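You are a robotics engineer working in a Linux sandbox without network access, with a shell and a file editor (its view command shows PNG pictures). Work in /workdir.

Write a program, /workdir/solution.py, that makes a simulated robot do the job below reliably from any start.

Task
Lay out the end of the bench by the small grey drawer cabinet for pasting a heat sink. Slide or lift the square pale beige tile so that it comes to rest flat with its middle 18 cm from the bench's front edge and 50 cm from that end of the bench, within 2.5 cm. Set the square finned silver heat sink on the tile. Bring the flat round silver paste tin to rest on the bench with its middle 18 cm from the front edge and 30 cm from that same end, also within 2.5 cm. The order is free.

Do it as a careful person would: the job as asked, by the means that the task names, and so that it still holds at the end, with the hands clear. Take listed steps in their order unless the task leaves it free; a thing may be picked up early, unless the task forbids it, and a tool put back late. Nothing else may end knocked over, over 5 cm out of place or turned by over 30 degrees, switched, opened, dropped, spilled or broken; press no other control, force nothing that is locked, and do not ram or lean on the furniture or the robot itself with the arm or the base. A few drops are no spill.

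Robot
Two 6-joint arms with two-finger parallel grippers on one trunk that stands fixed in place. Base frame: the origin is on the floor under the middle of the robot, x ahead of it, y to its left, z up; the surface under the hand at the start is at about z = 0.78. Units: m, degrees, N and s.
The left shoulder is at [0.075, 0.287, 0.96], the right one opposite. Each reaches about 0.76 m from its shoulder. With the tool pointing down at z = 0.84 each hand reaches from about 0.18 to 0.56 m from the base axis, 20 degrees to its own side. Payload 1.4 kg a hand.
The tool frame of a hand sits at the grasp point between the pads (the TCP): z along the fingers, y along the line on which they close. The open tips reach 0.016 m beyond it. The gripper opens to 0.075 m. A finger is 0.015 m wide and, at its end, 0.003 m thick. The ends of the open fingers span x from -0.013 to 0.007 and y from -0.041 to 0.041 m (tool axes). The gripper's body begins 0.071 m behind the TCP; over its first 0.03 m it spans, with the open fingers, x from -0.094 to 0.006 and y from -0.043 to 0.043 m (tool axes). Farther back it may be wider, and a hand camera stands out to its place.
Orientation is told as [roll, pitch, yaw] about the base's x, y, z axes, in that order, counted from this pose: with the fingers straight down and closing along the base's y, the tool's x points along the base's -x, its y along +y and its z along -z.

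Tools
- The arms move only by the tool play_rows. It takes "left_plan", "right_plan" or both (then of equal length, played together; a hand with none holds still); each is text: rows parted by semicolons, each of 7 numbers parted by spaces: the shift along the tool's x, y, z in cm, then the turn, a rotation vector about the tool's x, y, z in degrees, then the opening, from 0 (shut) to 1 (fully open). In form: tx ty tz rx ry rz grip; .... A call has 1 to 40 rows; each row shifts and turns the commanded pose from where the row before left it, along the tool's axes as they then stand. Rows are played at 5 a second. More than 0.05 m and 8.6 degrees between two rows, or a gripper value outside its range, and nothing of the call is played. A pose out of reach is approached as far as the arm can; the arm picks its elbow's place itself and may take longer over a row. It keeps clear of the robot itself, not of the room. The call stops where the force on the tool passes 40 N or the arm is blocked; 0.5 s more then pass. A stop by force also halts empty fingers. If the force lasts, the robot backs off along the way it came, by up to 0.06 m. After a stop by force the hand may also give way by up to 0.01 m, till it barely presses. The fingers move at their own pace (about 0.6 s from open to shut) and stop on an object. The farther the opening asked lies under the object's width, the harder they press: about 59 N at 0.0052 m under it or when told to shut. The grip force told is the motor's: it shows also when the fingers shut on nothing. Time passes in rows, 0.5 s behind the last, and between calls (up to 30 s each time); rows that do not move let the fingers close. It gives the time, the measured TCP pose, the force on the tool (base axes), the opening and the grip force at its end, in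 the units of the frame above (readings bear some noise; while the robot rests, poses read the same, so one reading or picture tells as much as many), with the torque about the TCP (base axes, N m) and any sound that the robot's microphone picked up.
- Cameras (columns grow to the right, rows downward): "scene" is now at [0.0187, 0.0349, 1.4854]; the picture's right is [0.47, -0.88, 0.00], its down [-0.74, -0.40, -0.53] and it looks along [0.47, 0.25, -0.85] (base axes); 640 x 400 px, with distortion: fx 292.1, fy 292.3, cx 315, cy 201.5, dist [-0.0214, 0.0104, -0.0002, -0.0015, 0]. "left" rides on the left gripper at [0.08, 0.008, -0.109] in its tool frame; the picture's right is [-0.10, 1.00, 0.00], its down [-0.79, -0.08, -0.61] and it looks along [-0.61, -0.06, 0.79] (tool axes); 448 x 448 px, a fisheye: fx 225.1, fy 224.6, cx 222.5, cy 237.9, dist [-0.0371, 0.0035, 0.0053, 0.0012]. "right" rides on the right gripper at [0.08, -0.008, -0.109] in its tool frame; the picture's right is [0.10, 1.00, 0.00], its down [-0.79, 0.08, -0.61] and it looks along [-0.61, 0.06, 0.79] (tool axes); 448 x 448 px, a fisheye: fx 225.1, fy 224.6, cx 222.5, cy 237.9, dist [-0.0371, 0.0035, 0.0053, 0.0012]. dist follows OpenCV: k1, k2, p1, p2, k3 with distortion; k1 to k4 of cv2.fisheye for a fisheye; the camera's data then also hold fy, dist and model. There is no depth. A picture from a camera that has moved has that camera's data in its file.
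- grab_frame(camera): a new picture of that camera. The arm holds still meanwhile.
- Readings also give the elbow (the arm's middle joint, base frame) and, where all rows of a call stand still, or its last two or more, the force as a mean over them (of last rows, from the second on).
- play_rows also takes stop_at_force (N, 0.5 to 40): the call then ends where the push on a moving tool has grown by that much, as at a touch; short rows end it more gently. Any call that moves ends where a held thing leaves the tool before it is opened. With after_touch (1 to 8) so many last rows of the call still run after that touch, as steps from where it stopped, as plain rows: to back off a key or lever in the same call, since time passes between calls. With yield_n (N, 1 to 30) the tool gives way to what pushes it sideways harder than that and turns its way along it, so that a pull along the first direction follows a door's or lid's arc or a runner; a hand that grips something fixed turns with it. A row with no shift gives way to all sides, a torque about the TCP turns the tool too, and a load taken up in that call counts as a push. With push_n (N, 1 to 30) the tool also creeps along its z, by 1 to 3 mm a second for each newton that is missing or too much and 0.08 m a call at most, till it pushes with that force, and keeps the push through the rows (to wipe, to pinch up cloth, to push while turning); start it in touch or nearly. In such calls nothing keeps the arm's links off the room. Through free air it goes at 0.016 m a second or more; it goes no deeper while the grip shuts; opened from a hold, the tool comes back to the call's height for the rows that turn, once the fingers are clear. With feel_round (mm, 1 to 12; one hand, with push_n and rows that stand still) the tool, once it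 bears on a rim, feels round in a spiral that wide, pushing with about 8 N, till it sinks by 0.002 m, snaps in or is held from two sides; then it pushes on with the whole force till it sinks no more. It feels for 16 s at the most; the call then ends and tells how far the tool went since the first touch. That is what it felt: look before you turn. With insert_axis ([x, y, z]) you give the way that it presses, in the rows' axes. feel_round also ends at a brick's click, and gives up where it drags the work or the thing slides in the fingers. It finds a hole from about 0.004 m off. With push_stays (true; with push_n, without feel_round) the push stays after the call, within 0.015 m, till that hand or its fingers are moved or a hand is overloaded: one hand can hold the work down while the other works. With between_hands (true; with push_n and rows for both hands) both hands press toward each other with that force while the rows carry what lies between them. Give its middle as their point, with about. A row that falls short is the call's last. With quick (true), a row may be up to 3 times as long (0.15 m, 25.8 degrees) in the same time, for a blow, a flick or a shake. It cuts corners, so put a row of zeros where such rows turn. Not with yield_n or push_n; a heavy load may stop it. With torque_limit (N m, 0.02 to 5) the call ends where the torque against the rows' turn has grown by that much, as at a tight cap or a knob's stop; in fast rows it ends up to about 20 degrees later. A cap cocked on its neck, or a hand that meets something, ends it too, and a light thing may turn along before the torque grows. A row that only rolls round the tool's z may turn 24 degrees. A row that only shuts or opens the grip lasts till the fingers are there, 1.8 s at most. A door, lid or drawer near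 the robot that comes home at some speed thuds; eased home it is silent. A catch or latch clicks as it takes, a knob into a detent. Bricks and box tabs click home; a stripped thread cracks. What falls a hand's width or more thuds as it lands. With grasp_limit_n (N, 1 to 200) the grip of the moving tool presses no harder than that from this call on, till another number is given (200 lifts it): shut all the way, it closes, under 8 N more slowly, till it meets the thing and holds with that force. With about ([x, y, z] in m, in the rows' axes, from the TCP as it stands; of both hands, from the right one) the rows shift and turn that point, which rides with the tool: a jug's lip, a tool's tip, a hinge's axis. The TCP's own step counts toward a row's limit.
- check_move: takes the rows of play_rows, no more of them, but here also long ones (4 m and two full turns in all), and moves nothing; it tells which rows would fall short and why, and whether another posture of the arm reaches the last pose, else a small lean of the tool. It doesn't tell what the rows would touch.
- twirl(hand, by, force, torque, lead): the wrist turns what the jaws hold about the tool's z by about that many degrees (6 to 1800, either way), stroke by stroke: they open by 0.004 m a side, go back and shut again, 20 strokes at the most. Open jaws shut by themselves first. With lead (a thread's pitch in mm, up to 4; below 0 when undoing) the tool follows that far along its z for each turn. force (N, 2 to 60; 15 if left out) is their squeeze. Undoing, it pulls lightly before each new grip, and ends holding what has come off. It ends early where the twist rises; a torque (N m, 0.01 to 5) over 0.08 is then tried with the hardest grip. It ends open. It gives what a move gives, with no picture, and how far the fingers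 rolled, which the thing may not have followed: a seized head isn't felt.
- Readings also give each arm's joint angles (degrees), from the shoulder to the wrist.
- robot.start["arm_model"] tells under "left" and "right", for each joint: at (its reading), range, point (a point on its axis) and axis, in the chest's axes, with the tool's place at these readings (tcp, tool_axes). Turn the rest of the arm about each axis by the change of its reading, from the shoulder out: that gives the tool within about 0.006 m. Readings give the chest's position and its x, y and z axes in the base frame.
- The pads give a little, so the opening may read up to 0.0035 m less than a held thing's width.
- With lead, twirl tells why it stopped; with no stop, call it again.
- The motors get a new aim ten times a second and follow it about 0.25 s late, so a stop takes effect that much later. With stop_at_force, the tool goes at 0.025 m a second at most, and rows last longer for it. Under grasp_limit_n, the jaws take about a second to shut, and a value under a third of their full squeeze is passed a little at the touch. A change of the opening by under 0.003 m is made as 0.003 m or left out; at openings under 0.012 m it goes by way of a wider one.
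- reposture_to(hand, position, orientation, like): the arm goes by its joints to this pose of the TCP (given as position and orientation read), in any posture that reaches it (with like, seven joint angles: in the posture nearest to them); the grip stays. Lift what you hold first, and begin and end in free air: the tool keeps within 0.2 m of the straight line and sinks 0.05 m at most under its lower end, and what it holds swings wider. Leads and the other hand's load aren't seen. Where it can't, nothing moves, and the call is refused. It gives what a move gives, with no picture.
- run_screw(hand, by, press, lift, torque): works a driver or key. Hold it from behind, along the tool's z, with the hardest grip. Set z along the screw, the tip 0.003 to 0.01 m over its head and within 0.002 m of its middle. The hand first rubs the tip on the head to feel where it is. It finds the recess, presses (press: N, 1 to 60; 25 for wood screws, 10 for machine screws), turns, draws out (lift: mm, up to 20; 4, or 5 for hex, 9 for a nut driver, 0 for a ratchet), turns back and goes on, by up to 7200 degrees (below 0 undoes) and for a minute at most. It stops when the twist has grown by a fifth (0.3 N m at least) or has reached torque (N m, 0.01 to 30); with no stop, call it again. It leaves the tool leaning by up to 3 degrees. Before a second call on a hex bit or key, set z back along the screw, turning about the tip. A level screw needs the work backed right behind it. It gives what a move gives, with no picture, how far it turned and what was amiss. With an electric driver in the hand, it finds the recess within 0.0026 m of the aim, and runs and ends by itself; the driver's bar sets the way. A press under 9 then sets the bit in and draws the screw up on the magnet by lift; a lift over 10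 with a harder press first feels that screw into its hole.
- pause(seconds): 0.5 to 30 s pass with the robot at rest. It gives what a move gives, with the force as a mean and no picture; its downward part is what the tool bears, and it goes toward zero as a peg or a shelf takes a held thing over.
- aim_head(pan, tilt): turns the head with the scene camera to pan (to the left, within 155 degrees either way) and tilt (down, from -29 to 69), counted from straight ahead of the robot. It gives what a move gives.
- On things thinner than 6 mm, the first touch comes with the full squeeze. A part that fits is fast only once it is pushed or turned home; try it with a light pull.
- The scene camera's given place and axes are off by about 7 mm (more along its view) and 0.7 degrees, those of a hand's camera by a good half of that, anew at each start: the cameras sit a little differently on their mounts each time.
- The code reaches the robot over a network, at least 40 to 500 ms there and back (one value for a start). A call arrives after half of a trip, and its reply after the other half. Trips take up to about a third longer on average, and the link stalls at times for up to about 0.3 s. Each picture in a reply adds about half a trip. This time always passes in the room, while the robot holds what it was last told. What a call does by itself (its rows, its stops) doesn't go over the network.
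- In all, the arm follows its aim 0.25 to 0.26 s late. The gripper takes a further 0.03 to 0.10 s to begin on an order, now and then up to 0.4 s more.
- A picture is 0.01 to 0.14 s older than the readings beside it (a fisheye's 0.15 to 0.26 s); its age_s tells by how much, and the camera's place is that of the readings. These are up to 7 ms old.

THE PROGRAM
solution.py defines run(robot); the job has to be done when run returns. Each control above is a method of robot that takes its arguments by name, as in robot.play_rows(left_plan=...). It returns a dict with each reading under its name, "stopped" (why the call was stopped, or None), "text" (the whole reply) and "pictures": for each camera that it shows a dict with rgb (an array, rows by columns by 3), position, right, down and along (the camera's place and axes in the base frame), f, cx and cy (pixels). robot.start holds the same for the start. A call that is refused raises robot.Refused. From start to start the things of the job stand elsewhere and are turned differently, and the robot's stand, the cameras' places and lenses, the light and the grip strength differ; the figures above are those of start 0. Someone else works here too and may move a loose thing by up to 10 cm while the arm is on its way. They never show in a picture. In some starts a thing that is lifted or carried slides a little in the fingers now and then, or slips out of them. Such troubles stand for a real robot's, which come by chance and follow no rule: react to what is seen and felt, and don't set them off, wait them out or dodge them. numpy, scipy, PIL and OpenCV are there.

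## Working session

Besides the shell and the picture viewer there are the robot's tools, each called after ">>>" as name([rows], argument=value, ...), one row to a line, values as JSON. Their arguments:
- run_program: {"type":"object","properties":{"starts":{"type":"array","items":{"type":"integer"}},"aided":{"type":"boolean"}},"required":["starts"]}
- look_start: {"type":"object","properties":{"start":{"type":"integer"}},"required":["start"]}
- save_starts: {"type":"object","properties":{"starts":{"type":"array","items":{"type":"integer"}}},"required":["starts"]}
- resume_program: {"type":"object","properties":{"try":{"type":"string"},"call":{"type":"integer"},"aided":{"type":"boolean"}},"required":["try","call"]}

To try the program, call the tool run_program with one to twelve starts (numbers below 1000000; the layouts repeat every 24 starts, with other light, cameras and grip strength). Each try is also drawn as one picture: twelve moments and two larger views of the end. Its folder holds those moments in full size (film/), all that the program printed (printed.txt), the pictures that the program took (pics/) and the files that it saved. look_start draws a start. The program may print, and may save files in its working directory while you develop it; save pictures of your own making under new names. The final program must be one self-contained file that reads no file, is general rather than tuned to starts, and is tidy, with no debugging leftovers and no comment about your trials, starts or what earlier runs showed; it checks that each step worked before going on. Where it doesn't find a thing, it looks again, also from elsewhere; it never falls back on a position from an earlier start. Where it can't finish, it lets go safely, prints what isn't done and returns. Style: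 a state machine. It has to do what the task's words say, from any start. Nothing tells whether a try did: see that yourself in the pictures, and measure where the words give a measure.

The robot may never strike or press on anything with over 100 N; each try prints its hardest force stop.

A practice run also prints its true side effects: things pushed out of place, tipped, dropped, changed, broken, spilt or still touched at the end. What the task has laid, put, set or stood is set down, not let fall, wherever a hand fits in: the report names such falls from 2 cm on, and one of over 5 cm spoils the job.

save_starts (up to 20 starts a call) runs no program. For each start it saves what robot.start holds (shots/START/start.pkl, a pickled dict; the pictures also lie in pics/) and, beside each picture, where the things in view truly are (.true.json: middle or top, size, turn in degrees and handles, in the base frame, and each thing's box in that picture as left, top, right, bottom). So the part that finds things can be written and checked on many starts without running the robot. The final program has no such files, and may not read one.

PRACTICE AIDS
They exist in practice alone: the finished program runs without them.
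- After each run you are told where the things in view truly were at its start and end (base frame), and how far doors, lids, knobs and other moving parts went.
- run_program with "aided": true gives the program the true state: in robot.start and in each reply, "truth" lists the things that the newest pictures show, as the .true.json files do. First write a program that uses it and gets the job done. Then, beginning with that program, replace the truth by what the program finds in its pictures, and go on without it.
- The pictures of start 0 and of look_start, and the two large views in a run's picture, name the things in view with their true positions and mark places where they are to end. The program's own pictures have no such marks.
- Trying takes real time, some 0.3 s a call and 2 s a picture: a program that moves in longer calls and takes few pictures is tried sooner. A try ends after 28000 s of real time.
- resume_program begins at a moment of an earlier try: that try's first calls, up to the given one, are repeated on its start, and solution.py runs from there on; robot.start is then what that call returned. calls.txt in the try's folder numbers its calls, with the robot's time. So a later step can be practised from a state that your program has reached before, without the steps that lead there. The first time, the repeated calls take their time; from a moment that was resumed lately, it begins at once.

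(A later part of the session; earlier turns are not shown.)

```bash
cd /workdir && cat src/10_head.py src/20_view.py src/30_bench.py src/40_eye.py
```

```text
"""Lay out the end of the bench for pasting a heat sink.

A state machine surveys the bench with the head camera, picks the next step (push the tile, carry the
heat sink, carry the tin), does it under the eye of a hand camera, and surveys again until all is in place.
"""
import copy
import itertools
from dataclasses import dataclass, replace
from enum import Enum

import cv2
import numpy as np
from scipy import ndimage
from scipy.spatial.transform import Rotation

BENCH_Z = 0.78
UP = np.array([0.0, 0.0, 1.0])
HANDS = ("left", "right")


# ---------------------------------------------------------------- geometry

def turn(rotvec):
    return Rotation.from_rotvec(rotvec).as_matrix()


def rotvec(matrix):
    return Rotation.from_matrix(matrix).as_rotvec()


def heading(angle):
    return np.array([np.cos(angle), np.sin(angle)])


def bearing(vector):
    return float(np.arctan2(vector[1], vector[0]))


def wrap(angle, period=2 * np.pi):
    return (angle + period / 2) % period - period / 2


def at_height(xy, z):
    xy = np.asarray(xy, float)
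    return np.concatenate([xy, np.broadcast_to(z, xy.shape[:-1])[..., None]], axis=-1)


def length(vector):
    return np.linalg.norm(vector, axis=-1)


@dataclass(frozen=True)
class Shape:
    name: str
    width: float
    height: float
    is_round: bool
    bevel: float = 0.0

    @property
    def radius(self):
        return self.width / 2 * (1 if self.is_round else np.sqrt(2))


TILE = Shape("tile", 0.100, 0.008, False)
SINK = Shape("heat sink", 0.060, 0.023, False)
TIN = Shape("paste tin", 0.055, 0.018, True, bevel=0.0012)
SHAPES = (TILE, SINK, TIN)
GOALS = {TILE: (0.18, 0.50), TIN: (0.18, 0.30)}  # from the bench's front edge and from its end


@dataclass
class Thing:
    """A thing that lies flat: its middle, its turn and the height of what it rests on."""
    shape: Shape
    xy: np.ndarray
    yaw: float = 0.0
    foot: float = BENCH_Z
    match: float = 0.0

    @property
    def top(self):
        return self.foot + self.shape.height

    def outline(self, count=48):
        """Points along the outline in the plane, and their outward normals."""
        half = self.shape.width / 2
        if self.shape.is_round:
            normals = heading(np.arange(count) * 2 * np.pi / count).T
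            return self.xy + half * normals, normals
        per_side = count // 4
        angles = np.repeat(self.yaw + np.arange(4) * np.pi / 2, per_side)
        along = np.tile(np.linspace(-0.85, 0.85, per_side), 4)[:, None]
        normals = heading(angles).T
        return self.xy + half * (normals + along * heading(angles + np.pi / 2).T), normals

    def corners(self):
        """Points in the plane whose hull is the footprint."""
        count = 12 if self.shape.is_round else 4
        return self.xy + self.shape.radius * heading(self.yaw + (np.arange(count) + 0.5) * 2 * np.pi / count).T

    def block(self):
        """Points whose hull is the whole thing."""
        return np.vstack([at_height(self.corners(), z) for z in (self.foot, self.top)])

    def gap(self, xy):
        """Signed distance of points in the plane from the outline."""
        offset = np.asarray(xy)[..., :2] - self.xy
        if self.shape.is_round:
            return length(offset) - self.shape.width / 2
        local = np.abs(offset @ np.array([heading(self.yaw), heading(self.yaw + np.pi / 2)]).T)
        local -= self.shape.width / 2
        return length(np.maximum(local, 0)) + np.minimum(local.max(axis=-1), 0)


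# ---------------------------------------------------------------- pictures

class View:
    """A picture with the model of the camera that took it."""

    def __init__(self, picture):
        self.rgb = np.asarray(picture["rgb"], np.float32)
        self.grey = cv2.GaussianBlur(self.rgb.mean(axis=2), (0, 0), 0.6)
        self.position = np.array(picture["position"], float)
        axes = np.array([picture["right"], picture["down"], picture["along"]], float).T
        self.axes = Rotation.from_matrix(axes).as_matrix()
        self.focal = np.array([picture["f"], picture.get("fy", picture["f"])])
        self.centre = np.array([picture["cx"], picture["cy"]])
        self.dist = np.array(picture.get("dist", np.zeros(5)), float)
        self.fisheye = picture.get("model") == "fisheye"
        self.usable = np.ones(self.grey.shape, np.float32)

    def project(self, points):
        local = (np.asarray(points) - self.position) @ self.axes
        if self.fisheye:
            radius = np.hypot(local[..., 0], local[..., 1]) + 1e-12
            angle = np.arctan2(radius, local[..., 2])
            bent = angle * np.polyval([*self.dist[3::-1], 1], angle ** 2)
            return local[..., :2] * (bent / radius)[..., None] * self.focal + self.centre
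        depth = np.maximum(local[..., 2], 1e-3)
        x, y = local[..., 0] / depth, local[..., 1] / depth
        k1, k2, p1, p2, k3 = self.dist
        r2 = np.minimum(x * x + y * y, 4.0)
        scale = np.polyval([k3, k2, k1, 1], r2)
        bent = [x * scale + 2 * p1 * x * y + p2 * (r2 + 2 * x * x), y * scale + p1 * (r2 + 2 * y * y) + 2 * p2 * x * y]
        return np.stack(bent, axis=-1) * self.focal + self.centre

    def sample(self, pixels, image=None):
        image = self.grey if image is None else image
        return ndimage.map_coordinates(image, [pixels[..., 1], pixels[..., 0]], order=1, cval=0.0)

    def sees(self, pixels):
        return self.sample(pixels, self.usable) > 0.99

    def without(self, *hulls, margin=2):
        """The same view, with the hulls of these sets of points masked out."""
        hidden = np.zeros(self.grey.shape, np.uint8)
        for hull in hulls:
            cv2.fillConvexPoly(hidden, cv2.convexHull(np.round(self.project(hull)).astype(np.int32)), 1)
        view = copy.copy(self)
        view.usable = self.usable * ~ndimage.binary_dilation(hidden, iterations=margin)
        return view

    def crossings(self, points, ways):
        """The pixels of edge points, and the edge's normals in the picture, toward its dark side."""
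        pixels = self.project(points)
        along = self.project(points + ways[:, 1] * 1e-3) - pixels
        normals = along[:, ::-1] * [1, -1] / (length(along)[:, None] + 1e-12)
        outward = self.project(points + ways[:, 0] * 1e-3) - pixels
        return pixels, normals * np.sign((normals * outward).sum(axis=1))[:, None]

    def edges(self, points, ways, reach):
        """Look across expected edges from bright to dark, up to reach pixels each way.

        Gives the pixel where each edge was found, its normal in the picture and its strength (0 to 1; nan if hidden).
        """
        pixels, normals = self.crossings(points, ways)
        steps = np.arange(-reach - 1, reach + 1.01, 0.5)
        track = pixels[:, None] + steps[:, None] * normals[:, None]
        profile = self.sample(track)
        drop = profile[:, :-4] - profile[:, 4:]
        steps = steps[2:-2]
        best = np.argmax((drop * np.exp(-0.5 * (steps / (1.2 * reach)) ** 2))[:, 1:-1], axis=1) + 1
        rows = np.arange(len(points))
        before, peak, after = drop[rows, best - 1], drop[rows, best], drop[rows, best + 1]
        fine = np.clip(0.5 * (after - before) / np.maximum(2 * peak - before - after, 1e-6), -1, 1)
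        found = pixels + (steps[best] + 0.5 * fine)[:, None] * normals
        seen = self.sees(track[rows, best]) & self.sees(track[rows, best + 4]) & self.sees(pixels)
        strength = np.clip(peak / (0.2 * profile[rows, best + 4] + 6), 0, 1)
        return found, normals, np.where(seen, strength, np.nan)


def rim(xy, normals, z):
    """Edge points at height z, each with the way to its dark side and the way along it."""
    ways = np.stack([at_height(normals, 0.0), at_height(normals[:, ::-1] * [-1, 1], 0.0)], axis=1)
    return at_height(xy, z), ways


def fit_edges(view, model, spread, reaches, start=0.0, slop=0.9):
    """Adjust the parameters of model (likely within spread of zero) till its edges lie on those in view.

    Gives the parameters, the share of the visible edge that was met within slop pixels, and the visible share.
    An edge before a background as bright as the thing itself isn't visible.
    """
    spread = np.asarray(spread, float)
    params = np.zeros(len(spread)) + start
    for reach in reaches:
        found, normals, strength = view.edges(*model(params), reach)
        strength = np.nan_to_num(strength)

        def misses(p):
            return ((view.project(model(p)[0]) - found) * normals).sum(axis=1)

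        miss = misses(params)
        slope = np.stack([(misses(params + 0.01 * step) - miss) / 0.01 for step in np.diag(spread)], axis=1)
        change = np.zeros(len(spread))
        for softness in (reach, reach / 2, reach / 4):
            weight = strength ** 2 / (1 + ((miss + slope @ change) / softness) ** 2)
            change = -np.linalg.solve(slope.T @ (weight[:, None] * slope) + np.eye(len(spread)),
                                      slope.T @ (weight * miss) + params / spread)
        params = params + change * spread
    points, ways = model(params)
    found, normals, strength = view.edges(points, ways, 2 + np.ceil(np.max(slop)))
    pixels = view.project(points)
    met = strength * np.exp(-0.5 * (length(found - pixels) / slop) ** 4)
    seen = ~np.isnan(strength)
    if np.any(met > 0.7):
        inside, outside = (view.sample(pixels + side * normals) for side in (-1.5, 2.5))
        seen &= (met > 0.7) | (np.minimum(inside, outside) < 0.7 * np.median(inside[met > 0.7]))
    return params, float(met[seen].mean()) if seen.any() else 0.0, float(seen.mean())


class Plan:
    """A grid over the bench; rows run along the base's x, columns along its y."""

    def __init__(self, low, high, cell):
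        self.low, self.cell = np.array(low, float), cell
        axes = [np.arange(a, b, cell) for a, b in zip(low, high)]
        self.xy = np.stack(np.meshgrid(*axes, indexing="ij"), axis=-1)

    def index(self, xy):
        index = np.round((np.asarray(xy)[..., :2] - self.low) / self.cell).astype(int)
        return tuple(np.clip(index[..., k], 0, self.xy.shape[k] - 1) for k in (0, 1))


def guesses(view, shape, plan, foot, allowed, count=4, least=0.2):
    """The places on the plan where the picture looks most like the bright top of the shape."""
    pixels = view.project(at_height(plan.xy, foot + shape.height))
    flat = cv2.GaussianBlur(np.log(view.sample(pixels) + 20), (0, 0), 1.0)
    slope = np.stack(np.gradient(flat), axis=-1)
    slope *= ndimage.binary_erosion(view.sees(pixels), iterations=2)[..., None] / (length(slope)[..., None] + 0.04)
    half = int(shape.radius / plan.cell) + 2
    yaws = [0.0] if shape.is_round else np.radians(np.arange(0, 90, 6))
    scores = np.zeros((len(yaws), *flat.shape), np.float32)
    for score, yaw in zip(scores, yaws):
        xy, normals = Thing(shape, np.zeros(2), yaw).outline(96)
        kernel = np.zeros((2 * half + 1, 2 * half + 1, 2), np.float32)
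        np.add.at(kernel, tuple((np.round(xy / plan.cell).astype(int) + half).T), -normals / len(xy))
        for k in (0, 1):
            score += cv2.filter2D(slope[..., k], -1, kernel[..., k], borderType=cv2.BORDER_CONSTANT)
    best = scores.max(axis=0) * allowed
    things = []
    for _ in range(count):
        cell = np.unravel_index(np.argmax(best), best.shape)
        if best[cell] < least:
            break
        things.append(Thing(shape, plan.xy[cell], yaws[np.argmax(scores[:, cell[0], cell[1]])], foot, best[cell]))
        best[length(plan.xy - plan.xy[cell]) < 0.012] = 0
    return things


def settle(view, guess):
    """Fit a guess to the picture; match tells how well shape and size agree."""
    def placed(p):
        return replace(guess, xy=guess.xy + p[:2], yaw=guess.yaw + p[2])

    def model(p):
        thing = placed(p)
        xy, normals = thing.outline()
        return rim(xy + (p[3] - thing.shape.bevel) * normals, normals, thing.top)

    params, met, seen = fit_edges(view, model, (0.01, 0.01, 0.2, 0.0004 + guess.shape.bevel / 2), (3, 2, 2))
    return replace(placed(params), match=met * seen)


# ---------------------------------------------------------------- the bench

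TRIM_WIDTH = 0.0036


@dataclass
class Bench:
    """The bench's front corner at the cabinet's end, and the ways into and along the bench from there.

    cabinet holds how far the cabinet's near side is from the front edge, and its drawer face from the end.
    """
    corner: np.ndarray
    inward: np.ndarray
    along: np.ndarray
    cabinet: tuple = None

    def place(self, from_front, from_end):
        return self.corner + np.multiply.outer(from_front, self.inward) + np.multiply.outer(from_end, self.along)

    def measure(self, xy):
        """Distances of points from the front edge and from the end."""
        offset = np.asarray(xy)[..., :2] - self.corner
        return offset @ self.inward, offset @ self.along


def trim_strength(view, xy, inward):
    """How clearly the thin bright trim of the dark bench top runs through these points (0 to 1)."""
    def grey(shift):
        return view.sample(view.project(at_height(xy + shift * inward, BENCH_Z)))

    trim, mat, beyond = grey(0.0), np.maximum(grey(0.008), grey(0.016)), grey(-0.008)
    return np.clip(np.minimum(trim - mat, 2 * (trim - beyond)) / (0.6 * mat + 20), 0, 1)


def find_trim(view, origin, inward_angle, angles, offsets, span):
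    """The best straight run of trim, as a point on it and its inward normal; None if there is none."""
    best = (0.0, None, None)
    for angle in inward_angle + angles:
        inward, along = heading(angle), heading(angle - np.pi / 2)
        xy = origin + offsets[:, None, None] * inward + span[:, None] * along
        score = trim_strength(view, xy, inward).mean(axis=1)
        if score.max() > best[0]:
            best = (score.max(), xy[np.argmax(score)], inward)
    score, xy, inward = best
    if score < 0.3:
        return None
    shifts = np.linspace(-0.008, 0.008, 33)
    profile = view.sample(view.project(at_height(xy[:, None] + shifts[:, None] * inward, BENCH_Z)))
    weight = np.maximum(profile - (0.6 * profile.max(axis=1) + 0.4 * profile.min(axis=1))[:, None], 1e-6)
    xy = xy + (weight @ shifts / weight.sum(axis=1))[:, None] * inward
    xy = xy[trim_strength(view, xy, inward) > 0.3]
    if len(xy) < 12:
        return None
    line = cv2.fitLine((xy * 1000).astype(np.float32), cv2.DIST_HUBER, 1.0, 0.01, 0.001).ravel().astype(float)
    normal = np.array([-line[1], line[0]])
    return line[2:] / 1000, normal * np.sign(normal @ inward)


def find_cabinet(view, bench):
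    """The cabinet stands where the end's trim stops and a lighter wall rises from the bench top."""
    def shade(from_front, from_end, z):
        from_front, from_end, z = np.broadcast_arrays(from_front, from_end, z)
        pixels = view.project(at_height(bench.place(from_front, from_end), z))
        return np.where(view.sees(pixels), np.log(view.sample(pixels) + 10), np.nan)

    depths = np.arange(0.16, 0.48, 0.002)
    across = np.linspace(0.015, 0.13, 24)
    rise = shade(depths[:, None] + 0.005, across, BENCH_Z) - shade(depths[:, None] - 0.005, across, BENCH_Z)
    trim = trim_strength(view, bench.place(depths, np.full_like(depths, TRIM_WIDTH / 2)), bench.along)
    trim[np.isnan(shade(depths, 0.01, BENCH_Z))] = 0.5
    trim_stops = np.convolve(np.pad(trim, 15, mode="edge"), np.sign(np.arange(-15, 16)) / 15, mode="valid")
    score = np.nan_to_num(np.tanh(rise / 0.15)).mean(axis=1) + trim_stops
    if score.max() < 0.5:
        return None
    depth = depths[np.argmax(score)]
    widths = np.arange(0.08, 0.30, 0.002)
    heights = BENCH_Z + np.linspace(0.03, 0.22, 40)
    step = shade(depth, widths[:, None] + 0.002, heights) - shade(depth, widths[:, None] - 0.002, heights)
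    edge = np.nan_to_num(np.tanh(np.abs(step) / 0.12)).mean(axis=1)
    return depth, widths[np.argmax(edge > 0.7 * edge.max())] + 0.004


def find_bench(view):
    front = find_trim(view, np.zeros(2), 0.0, np.radians(np.arange(-20, 20.1, 0.5)),
                      np.arange(0.14, 0.50, 0.002), np.linspace(-0.22, 0.35, 90))
    if front is None:
        return None
    on_front, inward = front
    along = heading(bearing(inward) - np.pi / 2)
    end = find_trim(view, on_front, bearing(along), np.radians(np.arange(-4, 4.1, 0.5)),
                    np.arange(-0.75, -0.15, 0.002), -np.linspace(0.01, 0.28, 70))
    if end is None:
        return None
    on_end, end_normal = end
    corner = np.linalg.solve([inward, end_normal], [inward @ on_front, end_normal @ on_end])
    return Bench(corner - (inward + along) * TRIM_WIDTH / 2, inward, along)


# ---------------------------------------------------------------- the hand cameras

FULL_OPENING = 0.075
FINGER_INNER_EDGE = np.array([[-0.0046, 0.0375, 0.016], [-0.0186, 0.0375, 0.0], [-0.0377, 0.0375, -0.03]])
FINGER_OUTER_EDGE = np.array([[0.005, 0.0411, 0.016], [0.005, 0.0467, -0.012], [0.005, 0.0562, -0.034],
                              [0.005, 0.0618, -0.048]])
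FINGER_ROOT = np.array([[0.005, 0.064, -0.066], [-0.055, 0.064, -0.066], [-0.055, 0.0375, -0.05]])


@dataclass
class Pose:
    position: np.ndarray
    axes: np.ndarray

    def apply(self, points):
        return self.position + np.asarray(points) @ self.axes.T

    def local(self, points):
        return (np.asarray(points) - self.position) @ self.axes

    def shifted(self, shift):
        return Pose(self.position + shift, self.axes)

    def spun(self, angle, pivot):
        """This pose, turned about the vertical through a point."""
        spin = turn(UP * angle)
        return Pose(pivot + spin @ (self.position - pivot), spin @ self.axes)


def finger(points, side, opening):
    """Points of the fully open finger, moved to the given side and opening."""
    return (points - [0, (FULL_OPENING - opening) / 2, 0]) * [1, side, 1]


def finger_edges(opening):
    points, ways = [], []
    for side, (edge, dark) in itertools.product((1, -1), ((FINGER_INNER_EDGE, (1, 0, 0)),
                                                          (FINGER_OUTER_EDGE, (0, -1, 0)))):
        edge = finger(edge, side, opening)
        for start, end in zip(edge, edge[1:]):
            points += [start + share * (end - start) for share in np.linspace(0.1, 0.9, 7)]
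            ways += [[np.multiply(dark, [1, side, 1]), (end - start) / length(end - start)]] * 7
    return np.array(points), np.array(ways)


class Eye:
    """A hand camera; its true seat on the gripper is learnt from where it sees the open fingers."""

    def __init__(self):
        self.seat, self.certainty = np.zeros(6), 0.5

    def view(self, picture, read, opening):
        """The picture in the tool's frame, with the gripper itself masked out."""
        view = View(picture)
        view.position = read.axes.T @ (view.position - read.position)
        view.axes = read.axes.T @ view.axes
        if opening > FULL_OPENING - 0.002 and self.certainty < 0.9:
            self.learn_seat(view, opening)
        view.position, view.axes = view.position + self.seat[:3], turn(self.seat[3:]) @ view.axes
        hull = np.vstack([FINGER_INNER_EDGE, FINGER_OUTER_EDGE, FINGER_ROOT])
        body = np.array(list(itertools.product((0.008, -0.09), np.linspace(-0.07, 0.07, 5), (-0.062, -0.2))))
        rows, columns = np.indices(view.grey.shape)
        view.usable *= np.hypot(columns - view.centre[0], rows - view.centre[1]) < view.focal[0]
        return view.without(finger(hull, 1, opening), finger(hull, -1, opening), body)

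    def learn_seat(self, view, opening):
        points, ways = finger_edges(opening)
        shifts = np.array(list(itertools.product(np.arange(-0.014, 0.0141, 0.002), repeat=3)))[:, None]
        across = ways[:, 0] * [0.0045, 0.0015, 0]
        bright, dark = (view.sample(view.project(points + sign * across - shifts)) + 8 for sign in (-1, 1))
        rough = shifts[np.argmax(np.tanh(4 * np.log(bright / dark)).mean(axis=1)), 0]

        def model(p):
            return (points - rough - p[:3] - view.position) @ turn(p[3:]) + view.position, ways

        params, met, _ = fit_edges(view, model, [0.004] * 3 + [0.005] * 3, (4, 3, 2, 2))
        if met > self.certainty:
            self.seat, self.certainty = np.concatenate([rough + params[:3], params[3:]]), met


def mounted(view, pose):
    """A view given in the tool's frame, as it stands in the room when the tool is at pose."""
    placed = copy.copy(view)
    placed.position, placed.axes = pose.apply(view.position), pose.axes @ view.axes
    return placed


def thing_edges(thing):
    """A mark: edge points, their ways, and by how much the light may make each seem farther in or out."""
    xy, normals = thing.outline()
    return *rim(xy - thing.shape.bevel * normals, normals, thing.top), np.full(len(xy), 2 * thing.shape.bevel)


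def bench_edges(bench):
    """The inner sides of the trim along the front and along the end, as marks."""
    front = bench.place(np.full(40, TRIM_WIDTH), np.linspace(0.02, 0.7, 40))
    end = bench.place(np.linspace(0.02, bench.cabinet[0] - 0.03, 24), np.full(24, TRIM_WIDTH))
    return [(*rim(xy, np.tile(normal, (len(xy), 1)), BENCH_Z), np.zeros(len(xy)))
            for xy, normal in ((front, bench.inward), (end, bench.along))]


def fit_pose(view, pose, marks, reaches, shift, tilt, yaw, height=None):
    """The tool's pose from which the edges in marks lie where the hand camera sees them.

    shift, tilt and yaw tell how far from pose it is likely to be; height is its likeliest height.
    """
    points, ways, slack = (np.concatenate(part) for part in zip(*marks))
    likely = at_height(pose.position[:2], pose.position[2] if height is None else height)

    def model(p):
        spin = turn(p[3:6])
        return (points + p[6] * slack[:, None] * ways[:, 0] - likely - p[:3]) @ spin + pose.position, ways @ spin

    placed = mounted(view, pose)
    slop = 0.9 + 0.4 * slack * view.focal[0] / length(points - placed.position)
    params, met, seen = fit_edges(placed, model, [shift, shift, shift / 2, tilt, tilt, yaw, 1.0], reaches,
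                                  np.pad(pose.position - likely, (0, 4)), slop)
    return Pose(likely + params[:3], turn(params[3:6]) @ pose.axes), met, seen


def agreement(view, pose, mark):
    """The share of a mark's visible edge that lies where it should, and the share that is visible."""
    return fit_pose(view, pose, [mark], (3, 2), 0.0006, 0.001, 0.001)[1:]


def sight_thing(view, pose, thing, window, tilt=0.003):
    """The tool's pose relative to a thing that is expected within window of where it should appear."""
    plan = Plan(thing.xy - window - thing.shape.radius - 0.01, thing.xy + window + thing.shape.radius + 0.01, 0.0015)
    near = length(plan.xy - thing.xy) < window
    starts = [(np.inf, pose)]
    for rise in np.arange(-3, 4) * min(window / 5, 0.006):
        for guess in guesses(mounted(view, pose), thing.shape, plan, thing.foot + rise, near, count=2):
            twist = 0.0 if thing.shape.is_round else wrap(thing.yaw - guess.yaw, np.pi / 2)
            spin = turn(UP * np.clip(twist, -0.2, 0.2))
            position = at_height(thing.xy, thing.top) + spin @ (pose.position - at_height(guess.xy, guess.top))
            starts.append((guess.match, Pose(position, spin @ pose.axes)))
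    fits = []
    for _, start in sorted(starts, key=lambda item: -item[0])[:6]:
        fitted, met, seen = fit_pose(view, start, [thing_edges(thing)], (6, 4, 3, 2, 2), window / 4, tilt,
                                     0.003 if thing.shape.is_round else 0.06, pose.position[2])
        shift, twist = fitted.position - pose.position, rotvec(fitted.axes @ pose.axes.T)
        if met > 0.72 and seen > 0.35 and length(twist) < 0.25 and abs(shift[2]) < 0.03:
            fits.append((met * seen - 2.5 * length(shift), fitted))
    return max(fits, key=lambda fit: fit[0])[1] if fits else None


def same_range(view, pose, fitted, thing):
    """A bevelled thing's size in the picture tells little of its distance: keep that as it is from pose."""
    if not thing.shape.bevel:
        return fitted
    ray = at_height(thing.xy, thing.top) - fitted.apply(view.position)
    return fitted.shifted(ray * (ray @ (pose.position - fitted.position)) / (ray @ ray))


def likely_turns(view, pose, rough, pivot, marks, count=4):
    """Poses that see the pivot as rough does, turned a little from pose so that the marks come near edges."""
    points, ways, _ = (np.concatenate(part) for part in zip(*marks))
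    normals = mounted(view, rough).crossings(points, ways)[1]
    spins = np.radians(list(itertools.product(np.arange(-7.5, 7.6, 1.5), repeat=3)))
    axes = turn(spins) @ pose.axes
    pixels = view.project((points - pivot) @ axes + rough.local(pivot))
    score = 0.0
    for size in (3, 7):
        bright = view.sample(pixels - size / 2 * normals, ndimage.maximum_filter(view.grey, size))
        dark = view.sample(pixels + size / 2 * normals, ndimage.minimum_filter(view.grey, size))
        score += (np.clip((bright - dark) / (0.6 * dark + 25), 0, 1) * view.sees(pixels)).sum(axis=1)
    score -= 300 * length(spins) ** 2
    poses = []
    for _ in range(count):
        best = np.argmax(score)
        poses.append(Pose(pivot - axes[best] @ rough.local(pivot), axes[best]))
        score[length(spins - spins[best]) < 0.05] = -np.inf
    return poses


def sight(view, pose, thing, marks, window):
    """The tool's pose on the map, from the thing and from other marks in view.

    Gives the pose (None if the thing isn't there) and whether the other marks bear it out.
    """
    rough = sight_thing(view, pose, thing, window, tilt=0.03)
    if rough is None:
        return None, False
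    own, fits = thing_edges(thing), []
    for start in likely_turns(view, pose, rough, at_height(thing.xy, thing.top), [own, *marks]):
        fitted = fit_pose(view, start, [own, own, *marks], (7, 5, 4, 3, 2), 0.012, 0.03, 0.03)[0]
        fits.append((np.array([agreement(view, fitted, mark) for mark in [own, *marks]]).T, fitted))
    (met, seen), fitted = max(fits, key=lambda fit: fit[0][0] @ fit[0][1])
    met, seen = met[1:], seen[1:]
    if met @ seen < 0.4 * seen.sum() or np.any((seen > 0.8) & (met < 0.3)):
        return rough, seen.sum() < 0.5
    close = fit_pose(view, fitted, [own], (4, 3, 2, 2), 0.004, 0.003, 0.003)[0]
    return same_range(view, fitted, close, thing), True


def has_slid(view, grasp, thing):
    """Whether a thing that was taken at the pose grasp now hangs clearly lower in the fingers."""
    drops = np.arange(0.0, 0.023, 0.002)
    fits = np.array([np.prod(fit_pose(view, grasp.shifted(UP * drop), [thing_edges(thing)], (4, 3, 2),
                                      0.001, 0.005, 0.005)[1:]) for drop in drops])
    return fits[drops > 0.007].max() > max(1.5 * fits[drops < 0.005].max(), 0.2)


def sight_again(view, pose, thing):
    """A small correction of the tool's pose by a thing that was sighted just before; None if it has gone."""
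    fitted = sight_thing(view, pose, thing, 0.02)
    fitted = fitted and same_range(view, pose, fitted, thing)
    return fitted if fitted and length(fitted.position - pose.position) < 0.01 else None
```

```bash
cd /workdir && cat src/45_world.py src/50_kin.py src/70_arm.py
```

```text
# ---------------------------------------------------------------- what stands on the bench

GOOD_MATCH = 0.72
CLUTTER_HEIGHT = 0.05
PULL_SET_BACK, PULL_DEPTH, PULL_LOWEST = 0.02, 0.018, 0.03


def prism_gap(flat_gap, height_gap):
    return np.where((flat_gap > 0) & (height_gap > 0), np.hypot(flat_gap, height_gap), np.maximum(flat_gap, height_gap))


def candidates(view, shape, bench):
    """Where the shape may be lying on the bench, the likeliest first."""
    plan = Plan(bench.place(0.0, 0.85) - 0.12, bench.place(0.45, 0.0) + 0.1, 0.002)
    from_front, from_end = bench.measure(plan.xy)
    allowed = (from_front > -0.02) & (from_front < 0.45) & (from_end > -0.01)
    found = [settle(view, guess) for guess in guesses(view, shape, plan, BENCH_Z, allowed)]
    return sorted(found, key=lambda thing: -thing.match)


def sink_on(view, tile):
    """The heat sink on this tile, or None. Less of its outline shows before the bright tile than before the bench."""
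    corners = at_height(tile.corners(), tile.top)
    view = view.without(*zip(corners, np.roll(corners, 1, axis=0)))
    plan = Plan(tile.xy - 0.13, tile.xy + 0.13, 0.002)
    near = tile.gap(plan.xy) < SINK.width / 2
    found = [settle(view, guess) for guess in guesses(view, SINK, plan, tile.top, near, least=0.12)]
    found = [sink for sink in found if sink.match > 0.18 + 0.35 * np.mean(tile.gap(sink.outline()[0]) > 0)]
    return max(found, key=lambda sink: sink.match, default=None)


def riders_on(view, tile, things):
    """What rests on the tile, if only in part; things holds what seems to lie on the bench."""
    riders = {}
    for shape, thing in things.items():
        if min(tile.gap(thing.corners()).min(), thing.gap(tile.corners()).min()) < -0.005:
            ray = at_height(thing.xy, thing.top) - view.position
            riders[shape] = replace(thing, xy=thing.xy + ray[:2] * TILE.height / ray[2], foot=tile.top)
    if (SINK in riders or SINK not in things) and (sink := sink_on(view, tile)):
        riders[SINK] = sink
    return riders


def find_things(view, bench):
    things = {}
    for shape in (SINK, TIN):
        things.update({shape: thing for thing in candidates(view, shape, bench)[:1] if thing.match > GOOD_MATCH})
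    for tile in candidates(view, TILE, bench):
        riders = riders_on(view, tile, things) if tile.match > 0.4 else {}
        if riders:
            tile = settle(view.without(*(rider.block() for rider in riders.values())), tile)
        if tile.match > (0.45 if riders else GOOD_MATCH):
            return {**things, TILE: tile, **riders}
    return things


class Clutter:
    """Everything else that lies on the dark bench top, as a map of the distance from it."""

    def __init__(self, view, bench, things):
        self.plan = Plan(bench.place(0.0, 0.9) - 0.12, bench.place(0.55, 0.0) + 0.1, 0.004)
        pixels = view.project(at_height(self.plan.xy, BENCH_Z))
        colour = np.stack([view.sample(pixels, cv2.blur(view.rgb[..., k], (2, 2))) for k in range(3)], axis=-1)
        colour = np.log(colour + 20)
        from_front, from_end = bench.measure(self.plan.xy)
        depth, width = bench.cabinet
        open_top = (from_front > 0.015) & (from_end > 0.015) & ((from_front < depth - 0.01) | (from_end > width + 0.04))
        open_top &= view.without(*(thing.block() for thing in things.values()), margin=4).sees(pixels)
        colour -= np.median(colour[open_top], axis=0)
        odd = open_top & ((colour.mean(axis=-1) > 0.55) | (np.ptp(colour, axis=-1) > 0.35))
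        odd = ndimage.binary_opening(odd, np.ones((2, 2)))
        self.distance = ndimage.distance_transform_edt(~odd) * self.plan.cell

    def gap(self, xy):
        return self.distance[self.plan.index(xy)] - self.plan.cell


@dataclass
class World:
    bench: Bench
    things: dict
    clutter: Clutter

    def moved(self, thing):
        return replace(self, things={**self.things, thing.shape: thing})

    def without(self, *shapes):
        return replace(self, things={shape: thing for shape, thing in self.things.items() if shape not in shapes})

    def riders(self, shape):
        """The things that rest on this one."""
        return [thing for thing in self.things.values() if shape == TILE and thing.foot > BENCH_Z]

    def cabinet_gap(self, points):
        from_front, from_end = self.bench.measure(points)
        depth, width = self.bench.cabinet
        body = prism_gap(depth - from_front, from_end - width)
        pulls = prism_gap(depth + PULL_SET_BACK - from_front, from_end - width - PULL_DEPTH)
        return np.minimum(body, prism_gap(pulls, BENCH_Z + PULL_LOWEST - points[..., 2]))

    def gap(self, points, but=()):
        """The distance of points from the cabinet, the clutter and the things."""
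        z = points[..., 2]
        gaps = [self.cabinet_gap(points), prism_gap(self.clutter.gap(points), z - BENCH_Z - CLUTTER_HEIGHT)]
        gaps += [prism_gap(thing.gap(points), z - thing.top) for thing in self.without(*but).things.values()]
        return np.min(gaps, axis=0)

    def marks(self, but=()):
        """The edges by which a hand camera can tell where it is."""
        lying = [thing for shape, thing in self.things.items() if shape not in but and thing.foot == BENCH_Z]
        return [thing_edges(thing) for thing in lying] + bench_edges(self.bench)


def map_bench(view):
    """The world as a picture of the head camera shows it; None if the bench's end or the cabinet isn't found."""
    bench = find_bench(view)
    if bench is None:
        return None
    things = find_things(view, bench)
    bench.cabinet = find_cabinet(view.without(*(thing.block() for thing in things.values())), bench)
    return bench.cabinet and World(bench, things, Clutter(view, bench, things))


# ---------------------------------------------------------------- the arms' build

TOOL_DOWN = np.diag([-1.0, 1.0, -1.0])


def tool_axes(yaw, tilt, lean=0.0):
    """The fingers point down, tipped forward by tilt and sideways by lean; forward is the heading yaw."""
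    return Rotation.from_euler("yxz", [-tilt, lean, yaw]).as_matrix() @ TOOL_DOWN


def read_pose(reply, hand):
    axes = Rotation.from_euler("xyz", reply[f"{hand}_orientation"], degrees=True).as_matrix() @ TOOL_DOWN
    return Pose(np.array(reply[f"{hand}_position"], float), axes)


class Linkage:
    """Closed-form kinematics. Angles: swing, shoulder, elbow, wrist pitch, wrist side, roll."""

    def __init__(self, start, hand):
        model = start["arm_model"][hand]
        used = [0, 1, 3, 4, 5, 6]
        chest = Pose(np.array(start["chest position"]), np.array(start["chest axes"]).T)
        points = chest.apply(np.array(model["point"])[used])
        axes = np.array(model["axis"])[used] @ chest.axes.T
        tool = Pose(chest.apply(model["tcp"]), chest.axes @ np.array(model["tool_axes"]).T)
        wrist = points[5] + axes[5] * ((points[4] - points[5]) @ axes[5])
        self.base = np.array([*points[0, :2], points[1, 2]])
        self.links = [length(b - a) for a, b in zip([self.base, *points[1:4]], [*points[1:4], wrist])]
        self.wrist = tool.axes.T @ (wrist - tool.position)
        angles = self.angles(tool)
        senses = np.array([np.sign(rotvec(self.pose(angles + step).axes @ self.pose(angles).axes.T) @ axis)
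                           for step, axis in zip(0.01 * np.eye(6), axes)])
        travel = np.radians(np.array(model["range"])[used] - np.array(model["at"])[used, None])
        self.limits = np.sort(angles[:, None] + senses[:, None] * travel, axis=1)

    def solve(self, pose):
        """The joint angles for a pose, and the length by which the arm could still stretch."""
        offset, upper, fore, neck = self.links
        wrist = pose.apply(self.wrist) - self.base
        swing = bearing(wrist)
        out, side = at_height(heading(swing), 0.0), at_height(heading(swing + np.pi / 2), 0.0)
        x, _, z = pose.axes.T
        pitch = np.arctan2(z[2], z @ out)
        span = np.array([wrist @ out - offset, wrist[2]]) - neck * heading(pitch)
        bend = -np.arccos(np.clip((span @ span - upper ** 2 - fore ** 2) / (2 * upper * fore), -1, 1))
        shoulder = bearing(span) - np.arctan2(fore * np.sin(bend), upper + fore * np.cos(bend))
        level = np.sin(pitch) * out - np.cos(pitch) * UP
        roll = np.arctan2(np.cross(level, x) @ z, level @ x)
        angles = [swing, shoulder, bend, pitch - shoulder - bend, np.arcsin(np.clip(z @ side, -1, 1)), roll]
        return np.array(angles), upper + fore - length(span)

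    def angles(self, pose):
        return self.solve(pose)[0]

    def pose(self, angles):
        swing, shoulder, bend, flex, aside, roll = angles
        out, side = at_height(heading(swing), 0.0), at_height(heading(swing + np.pi / 2), 0.0)
        ways = [np.cos(a) * out + np.sin(a) * UP for a in np.cumsum([0, shoulder, bend, flex])]
        z = np.cos(aside) * ways[3] + np.sin(aside) * side
        x = turn(z * roll) @ np.cross(side, ways[3])
        axes = np.stack([x, np.cross(z, x), z], axis=1)
        return Pose(self.base + np.array(self.links) @ np.array(ways) - axes @ self.wrist, axes)

    def spare(self, pose):
        """How much reach is left at this pose, in m; a joint near its stop counts 2 mm a degree."""
        angles, stretch = self.solve(pose)
        room = np.minimum(angles - self.limits[:, 0], self.limits[:, 1] - angles).min()
        return min(stretch, 0.002 * np.degrees(room))


# ---------------------------------------------------------------- moving an arm

JOINT_PLAY = np.radians([0.2, 0.55, 0.42, 0.32, 0.27, 0.25])
MOST_SAG = np.radians([1.5, 2.0, 2.5, 5.0, 5.0, 2.0])
PARKING = {"left": (0.22, 0.38, 1.02), "right": (0.22, -0.40, 1.02)}
BRISK, SLOW = 0.025, 0.007
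ROWS_PER_CALL = 40


class Trouble(Exception):
    """A step didn't go as it should."""


class Arm:
    """An arm with its gripper and camera. Poses are those on the head camera's map.

    shift and twist take the motors' readings to the map; they are learnt from the hand camera, and twist
    swings round with the arm.
    lead and sag take the wanted joint angles to a command that makes up for friction and load.
    """

    def __init__(self, robot, hand):
        self.robot, self.hand = robot, hand
        self.link = Linkage(robot.start, hand)
        self.eye = Eye()
        self.shift, self.twist = np.zeros(3), np.zeros(3)
        self.lead, self.sag = np.zeros(6), np.zeros(6)
        self.note(robot.start)
        self.command = self.read
        self.grip = min(self.opening / FULL_OPENING, 1.0)
        self.parked = False
        self.failures = []
        self.eye.view(robot.start["pictures"][hand], self.read, self.opening)

    def note(self, reply):
        self.read = read_pose(reply, self.hand)
        self.opening = reply[f"{self.hand}_opening"]

    def swing(self, pose):
        return turn(UP * bearing(pose.apply(self.link.wrist) - self.link.base))

    def on_map(self, read):
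        return Pose(read.position + self.shift, turn(self.swing(read) @ self.twist) @ read.axes)

    def as_read(self, pose):
        read = Pose(pose.position - self.shift, pose.axes)
        for _ in range(2):
            read = Pose(read.position, turn(-self.swing(read) @ self.twist) @ pose.axes)
        return read

    @property
    def pose(self):
        return self.on_map(self.read)

    def correct(self, pose):
        """Take this as the pose in which the tool truly is."""
        self.shift = pose.position - self.read.position
        self.twist = self.swing(self.read).T @ rotvec(pose.axes @ self.read.axes.T)

    def joints_for(self, pose):
        return self.link.angles(self.as_read(pose))

    def spare(self, pose):
        return self.link.spare(self.as_read(pose))

    def look(self):
        picture = self.robot.grab_frame(camera=self.hand)["pictures"][self.hand]
        return self.eye.view(picture, self.read, self.opening)

    def plan_for(self, commands):
        """The argument of play_rows or check_move that commands these poses, a row each."""
        rows = [[*100 * a.local(b.position), *np.degrees(rotvec(a.axes.T @ b.axes)), self.grip]
                for a, b in zip([self.command, *commands], commands)]
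        return {f"{self.hand}_plan": "; ".join(" ".join(f"{value:.4f}" for value in row) for row in rows)}

    def can_follow(self, poses):
        """Ask the robot whether the parked arm could go through these poses, with a margin toward its own body."""
        nearer = [pose.shifted(at_height(-0.01 * heading(bearing(pose.position)), -0.004)) for pose in poses]
        path = self.way_home(None, nearer[0])[::-4] + [self.joints_for(pose) for pose in nearer]
        try:
            reply = self.robot.check_move(**self.plan_for([self.link.pose(angles) for angles in path]))
        except self.robot.Refused:
            return False
        return "fall short" not in reply["text"]

    def distrust(self, contact):
        """How often a step has failed that began about here."""
        return sum(length(old.position - contact.position) < 0.02 and length(rotvec(old.axes @ contact.axes.T)) < 0.2
                   for old in self.failures)

    def play(self, commands, **options):
        """Command these poses, a row each."""
        for first in range(0, len(commands), ROWS_PER_CALL):
            batch = commands[first:first + ROWS_PER_CALL]
            try:
                reply = self.robot.play_rows(**self.plan_for(batch), **options)
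            except self.robot.Refused as refusal:
                raise Trouble(f"the move was refused: {refusal}") from refusal
            self.note(reply)
            self.command, self.parked = batch[-1], False
            if reply["stopped"] or "out of reach" in reply["text"]:
                self.command, self.lead, self.sag = self.read, np.zeros(6), np.zeros(6)
                raise Trouble(reply["stopped"] or "the arm fell short")

    def follow(self, path, learn=True):
        """Take the joints through these sets of angles; with learn, what they fall short by is made up next time."""
        joints, commands = self.link.angles(self.read), [self.command]
        for goal in path:
            self.lead = np.clip(self.lead + 6 * (goal - joints), -JOINT_PLAY, JOINT_PLAY)
            commands += between(commands[-1], self.link.pose(goal + self.lead - self.sag), 0.045, 0.14)
            joints = goal
        self.play(commands[1:] + commands[-1:])
        if learn:
            self.sag = np.clip(self.sag + 0.7 * (self.link.angles(self.read) - joints), -MOST_SAG, MOST_SAG)

    def move(self, *poses, step=SLOW, learn=True):
        """Move the tool through these poses in straight lines."""
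        stations = [self.pose, *poses]
        way = [pose for a, b in zip(stations, stations[1:]) for pose in between(a, b, step, 4 * step)]
        self.follow([self.joints_for(pose) for pose in way], learn)

    def miss(self, pose):
        return length(self.pose.position - pose.position)

    def reach(self, pose, tolerance=0.0025, step=SLOW):
        """Move to a pose in free air and make good what is missing."""
        for _ in range(3):
            self.move(pose, step=step)
            if self.miss(pose) < tolerance:
                break

    def relax(self):
        """Stop leaning on whatever the tool touches."""
        self.lead, self.sag = np.zeros(6), np.zeros(6)
        self.play(between(self.command, self.read, 0.01, 0.05))

    def set_opening(self, opening, **options):
        self.grip = opening / FULL_OPENING
        self.play([self.command] * 4, **options)

    def way_home(self, world, low):
        """Joint angles from a pose over the bench to the parking place, by the way with the most room."""
        home = self.link.angles(Pose(np.array(PARKING[self.hand]), TOOL_DOWN))
        back = self.link.base[:2] - low.position[:2]
        options = []
        for rise, retreat in itertools.product((0.0, 0.04, 0.08), (0.0, 0.06, 0.12)):
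            via = low.shifted(at_height(retreat * back / length(back), rise))
            if (rise or retreat) and (world is None or self.spare(via) < MIN_SPARE):
                continue
            path = [self.joints_for(pose) for pose in [low, *between(low, via, BRISK)]]
            path += list(np.linspace(path[-1], home, int(np.abs(home - path[-1]).max() / 0.07) + 2)[1:])
            if world is None:
                return path
            poses = [self.on_map(self.link.pose(angles)) for angles in path]
            gaps = clearance(world, self, poses, FULL_OPENING)
            gaps = np.minimum(gaps, tool_points(poses, FINGERTIP)[:, 2] - BENCH_Z)
            wanted = np.minimum(gaps[0] + 0.3 * length(tool_points(poses, np.zeros(3)) - low.position), 0.07)
            options.append((min((gaps - wanted).min(), 0.0) - 0.02 * (rise + retreat), path))
        return max(options, key=lambda option: option[0])[1]

    def park(self, world):
        if not self.parked:
            self.follow(self.way_home(world, self.pose)[1:])
            if self.opening < FULL_OPENING - 0.002:
                self.set_opening(FULL_OPENING)
            self.parked = True

    def come_to(self, world, pose):
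        """Go from the parking place to a pose over the bench."""
        self.follow(self.way_home(world, pose)[::-1])
```

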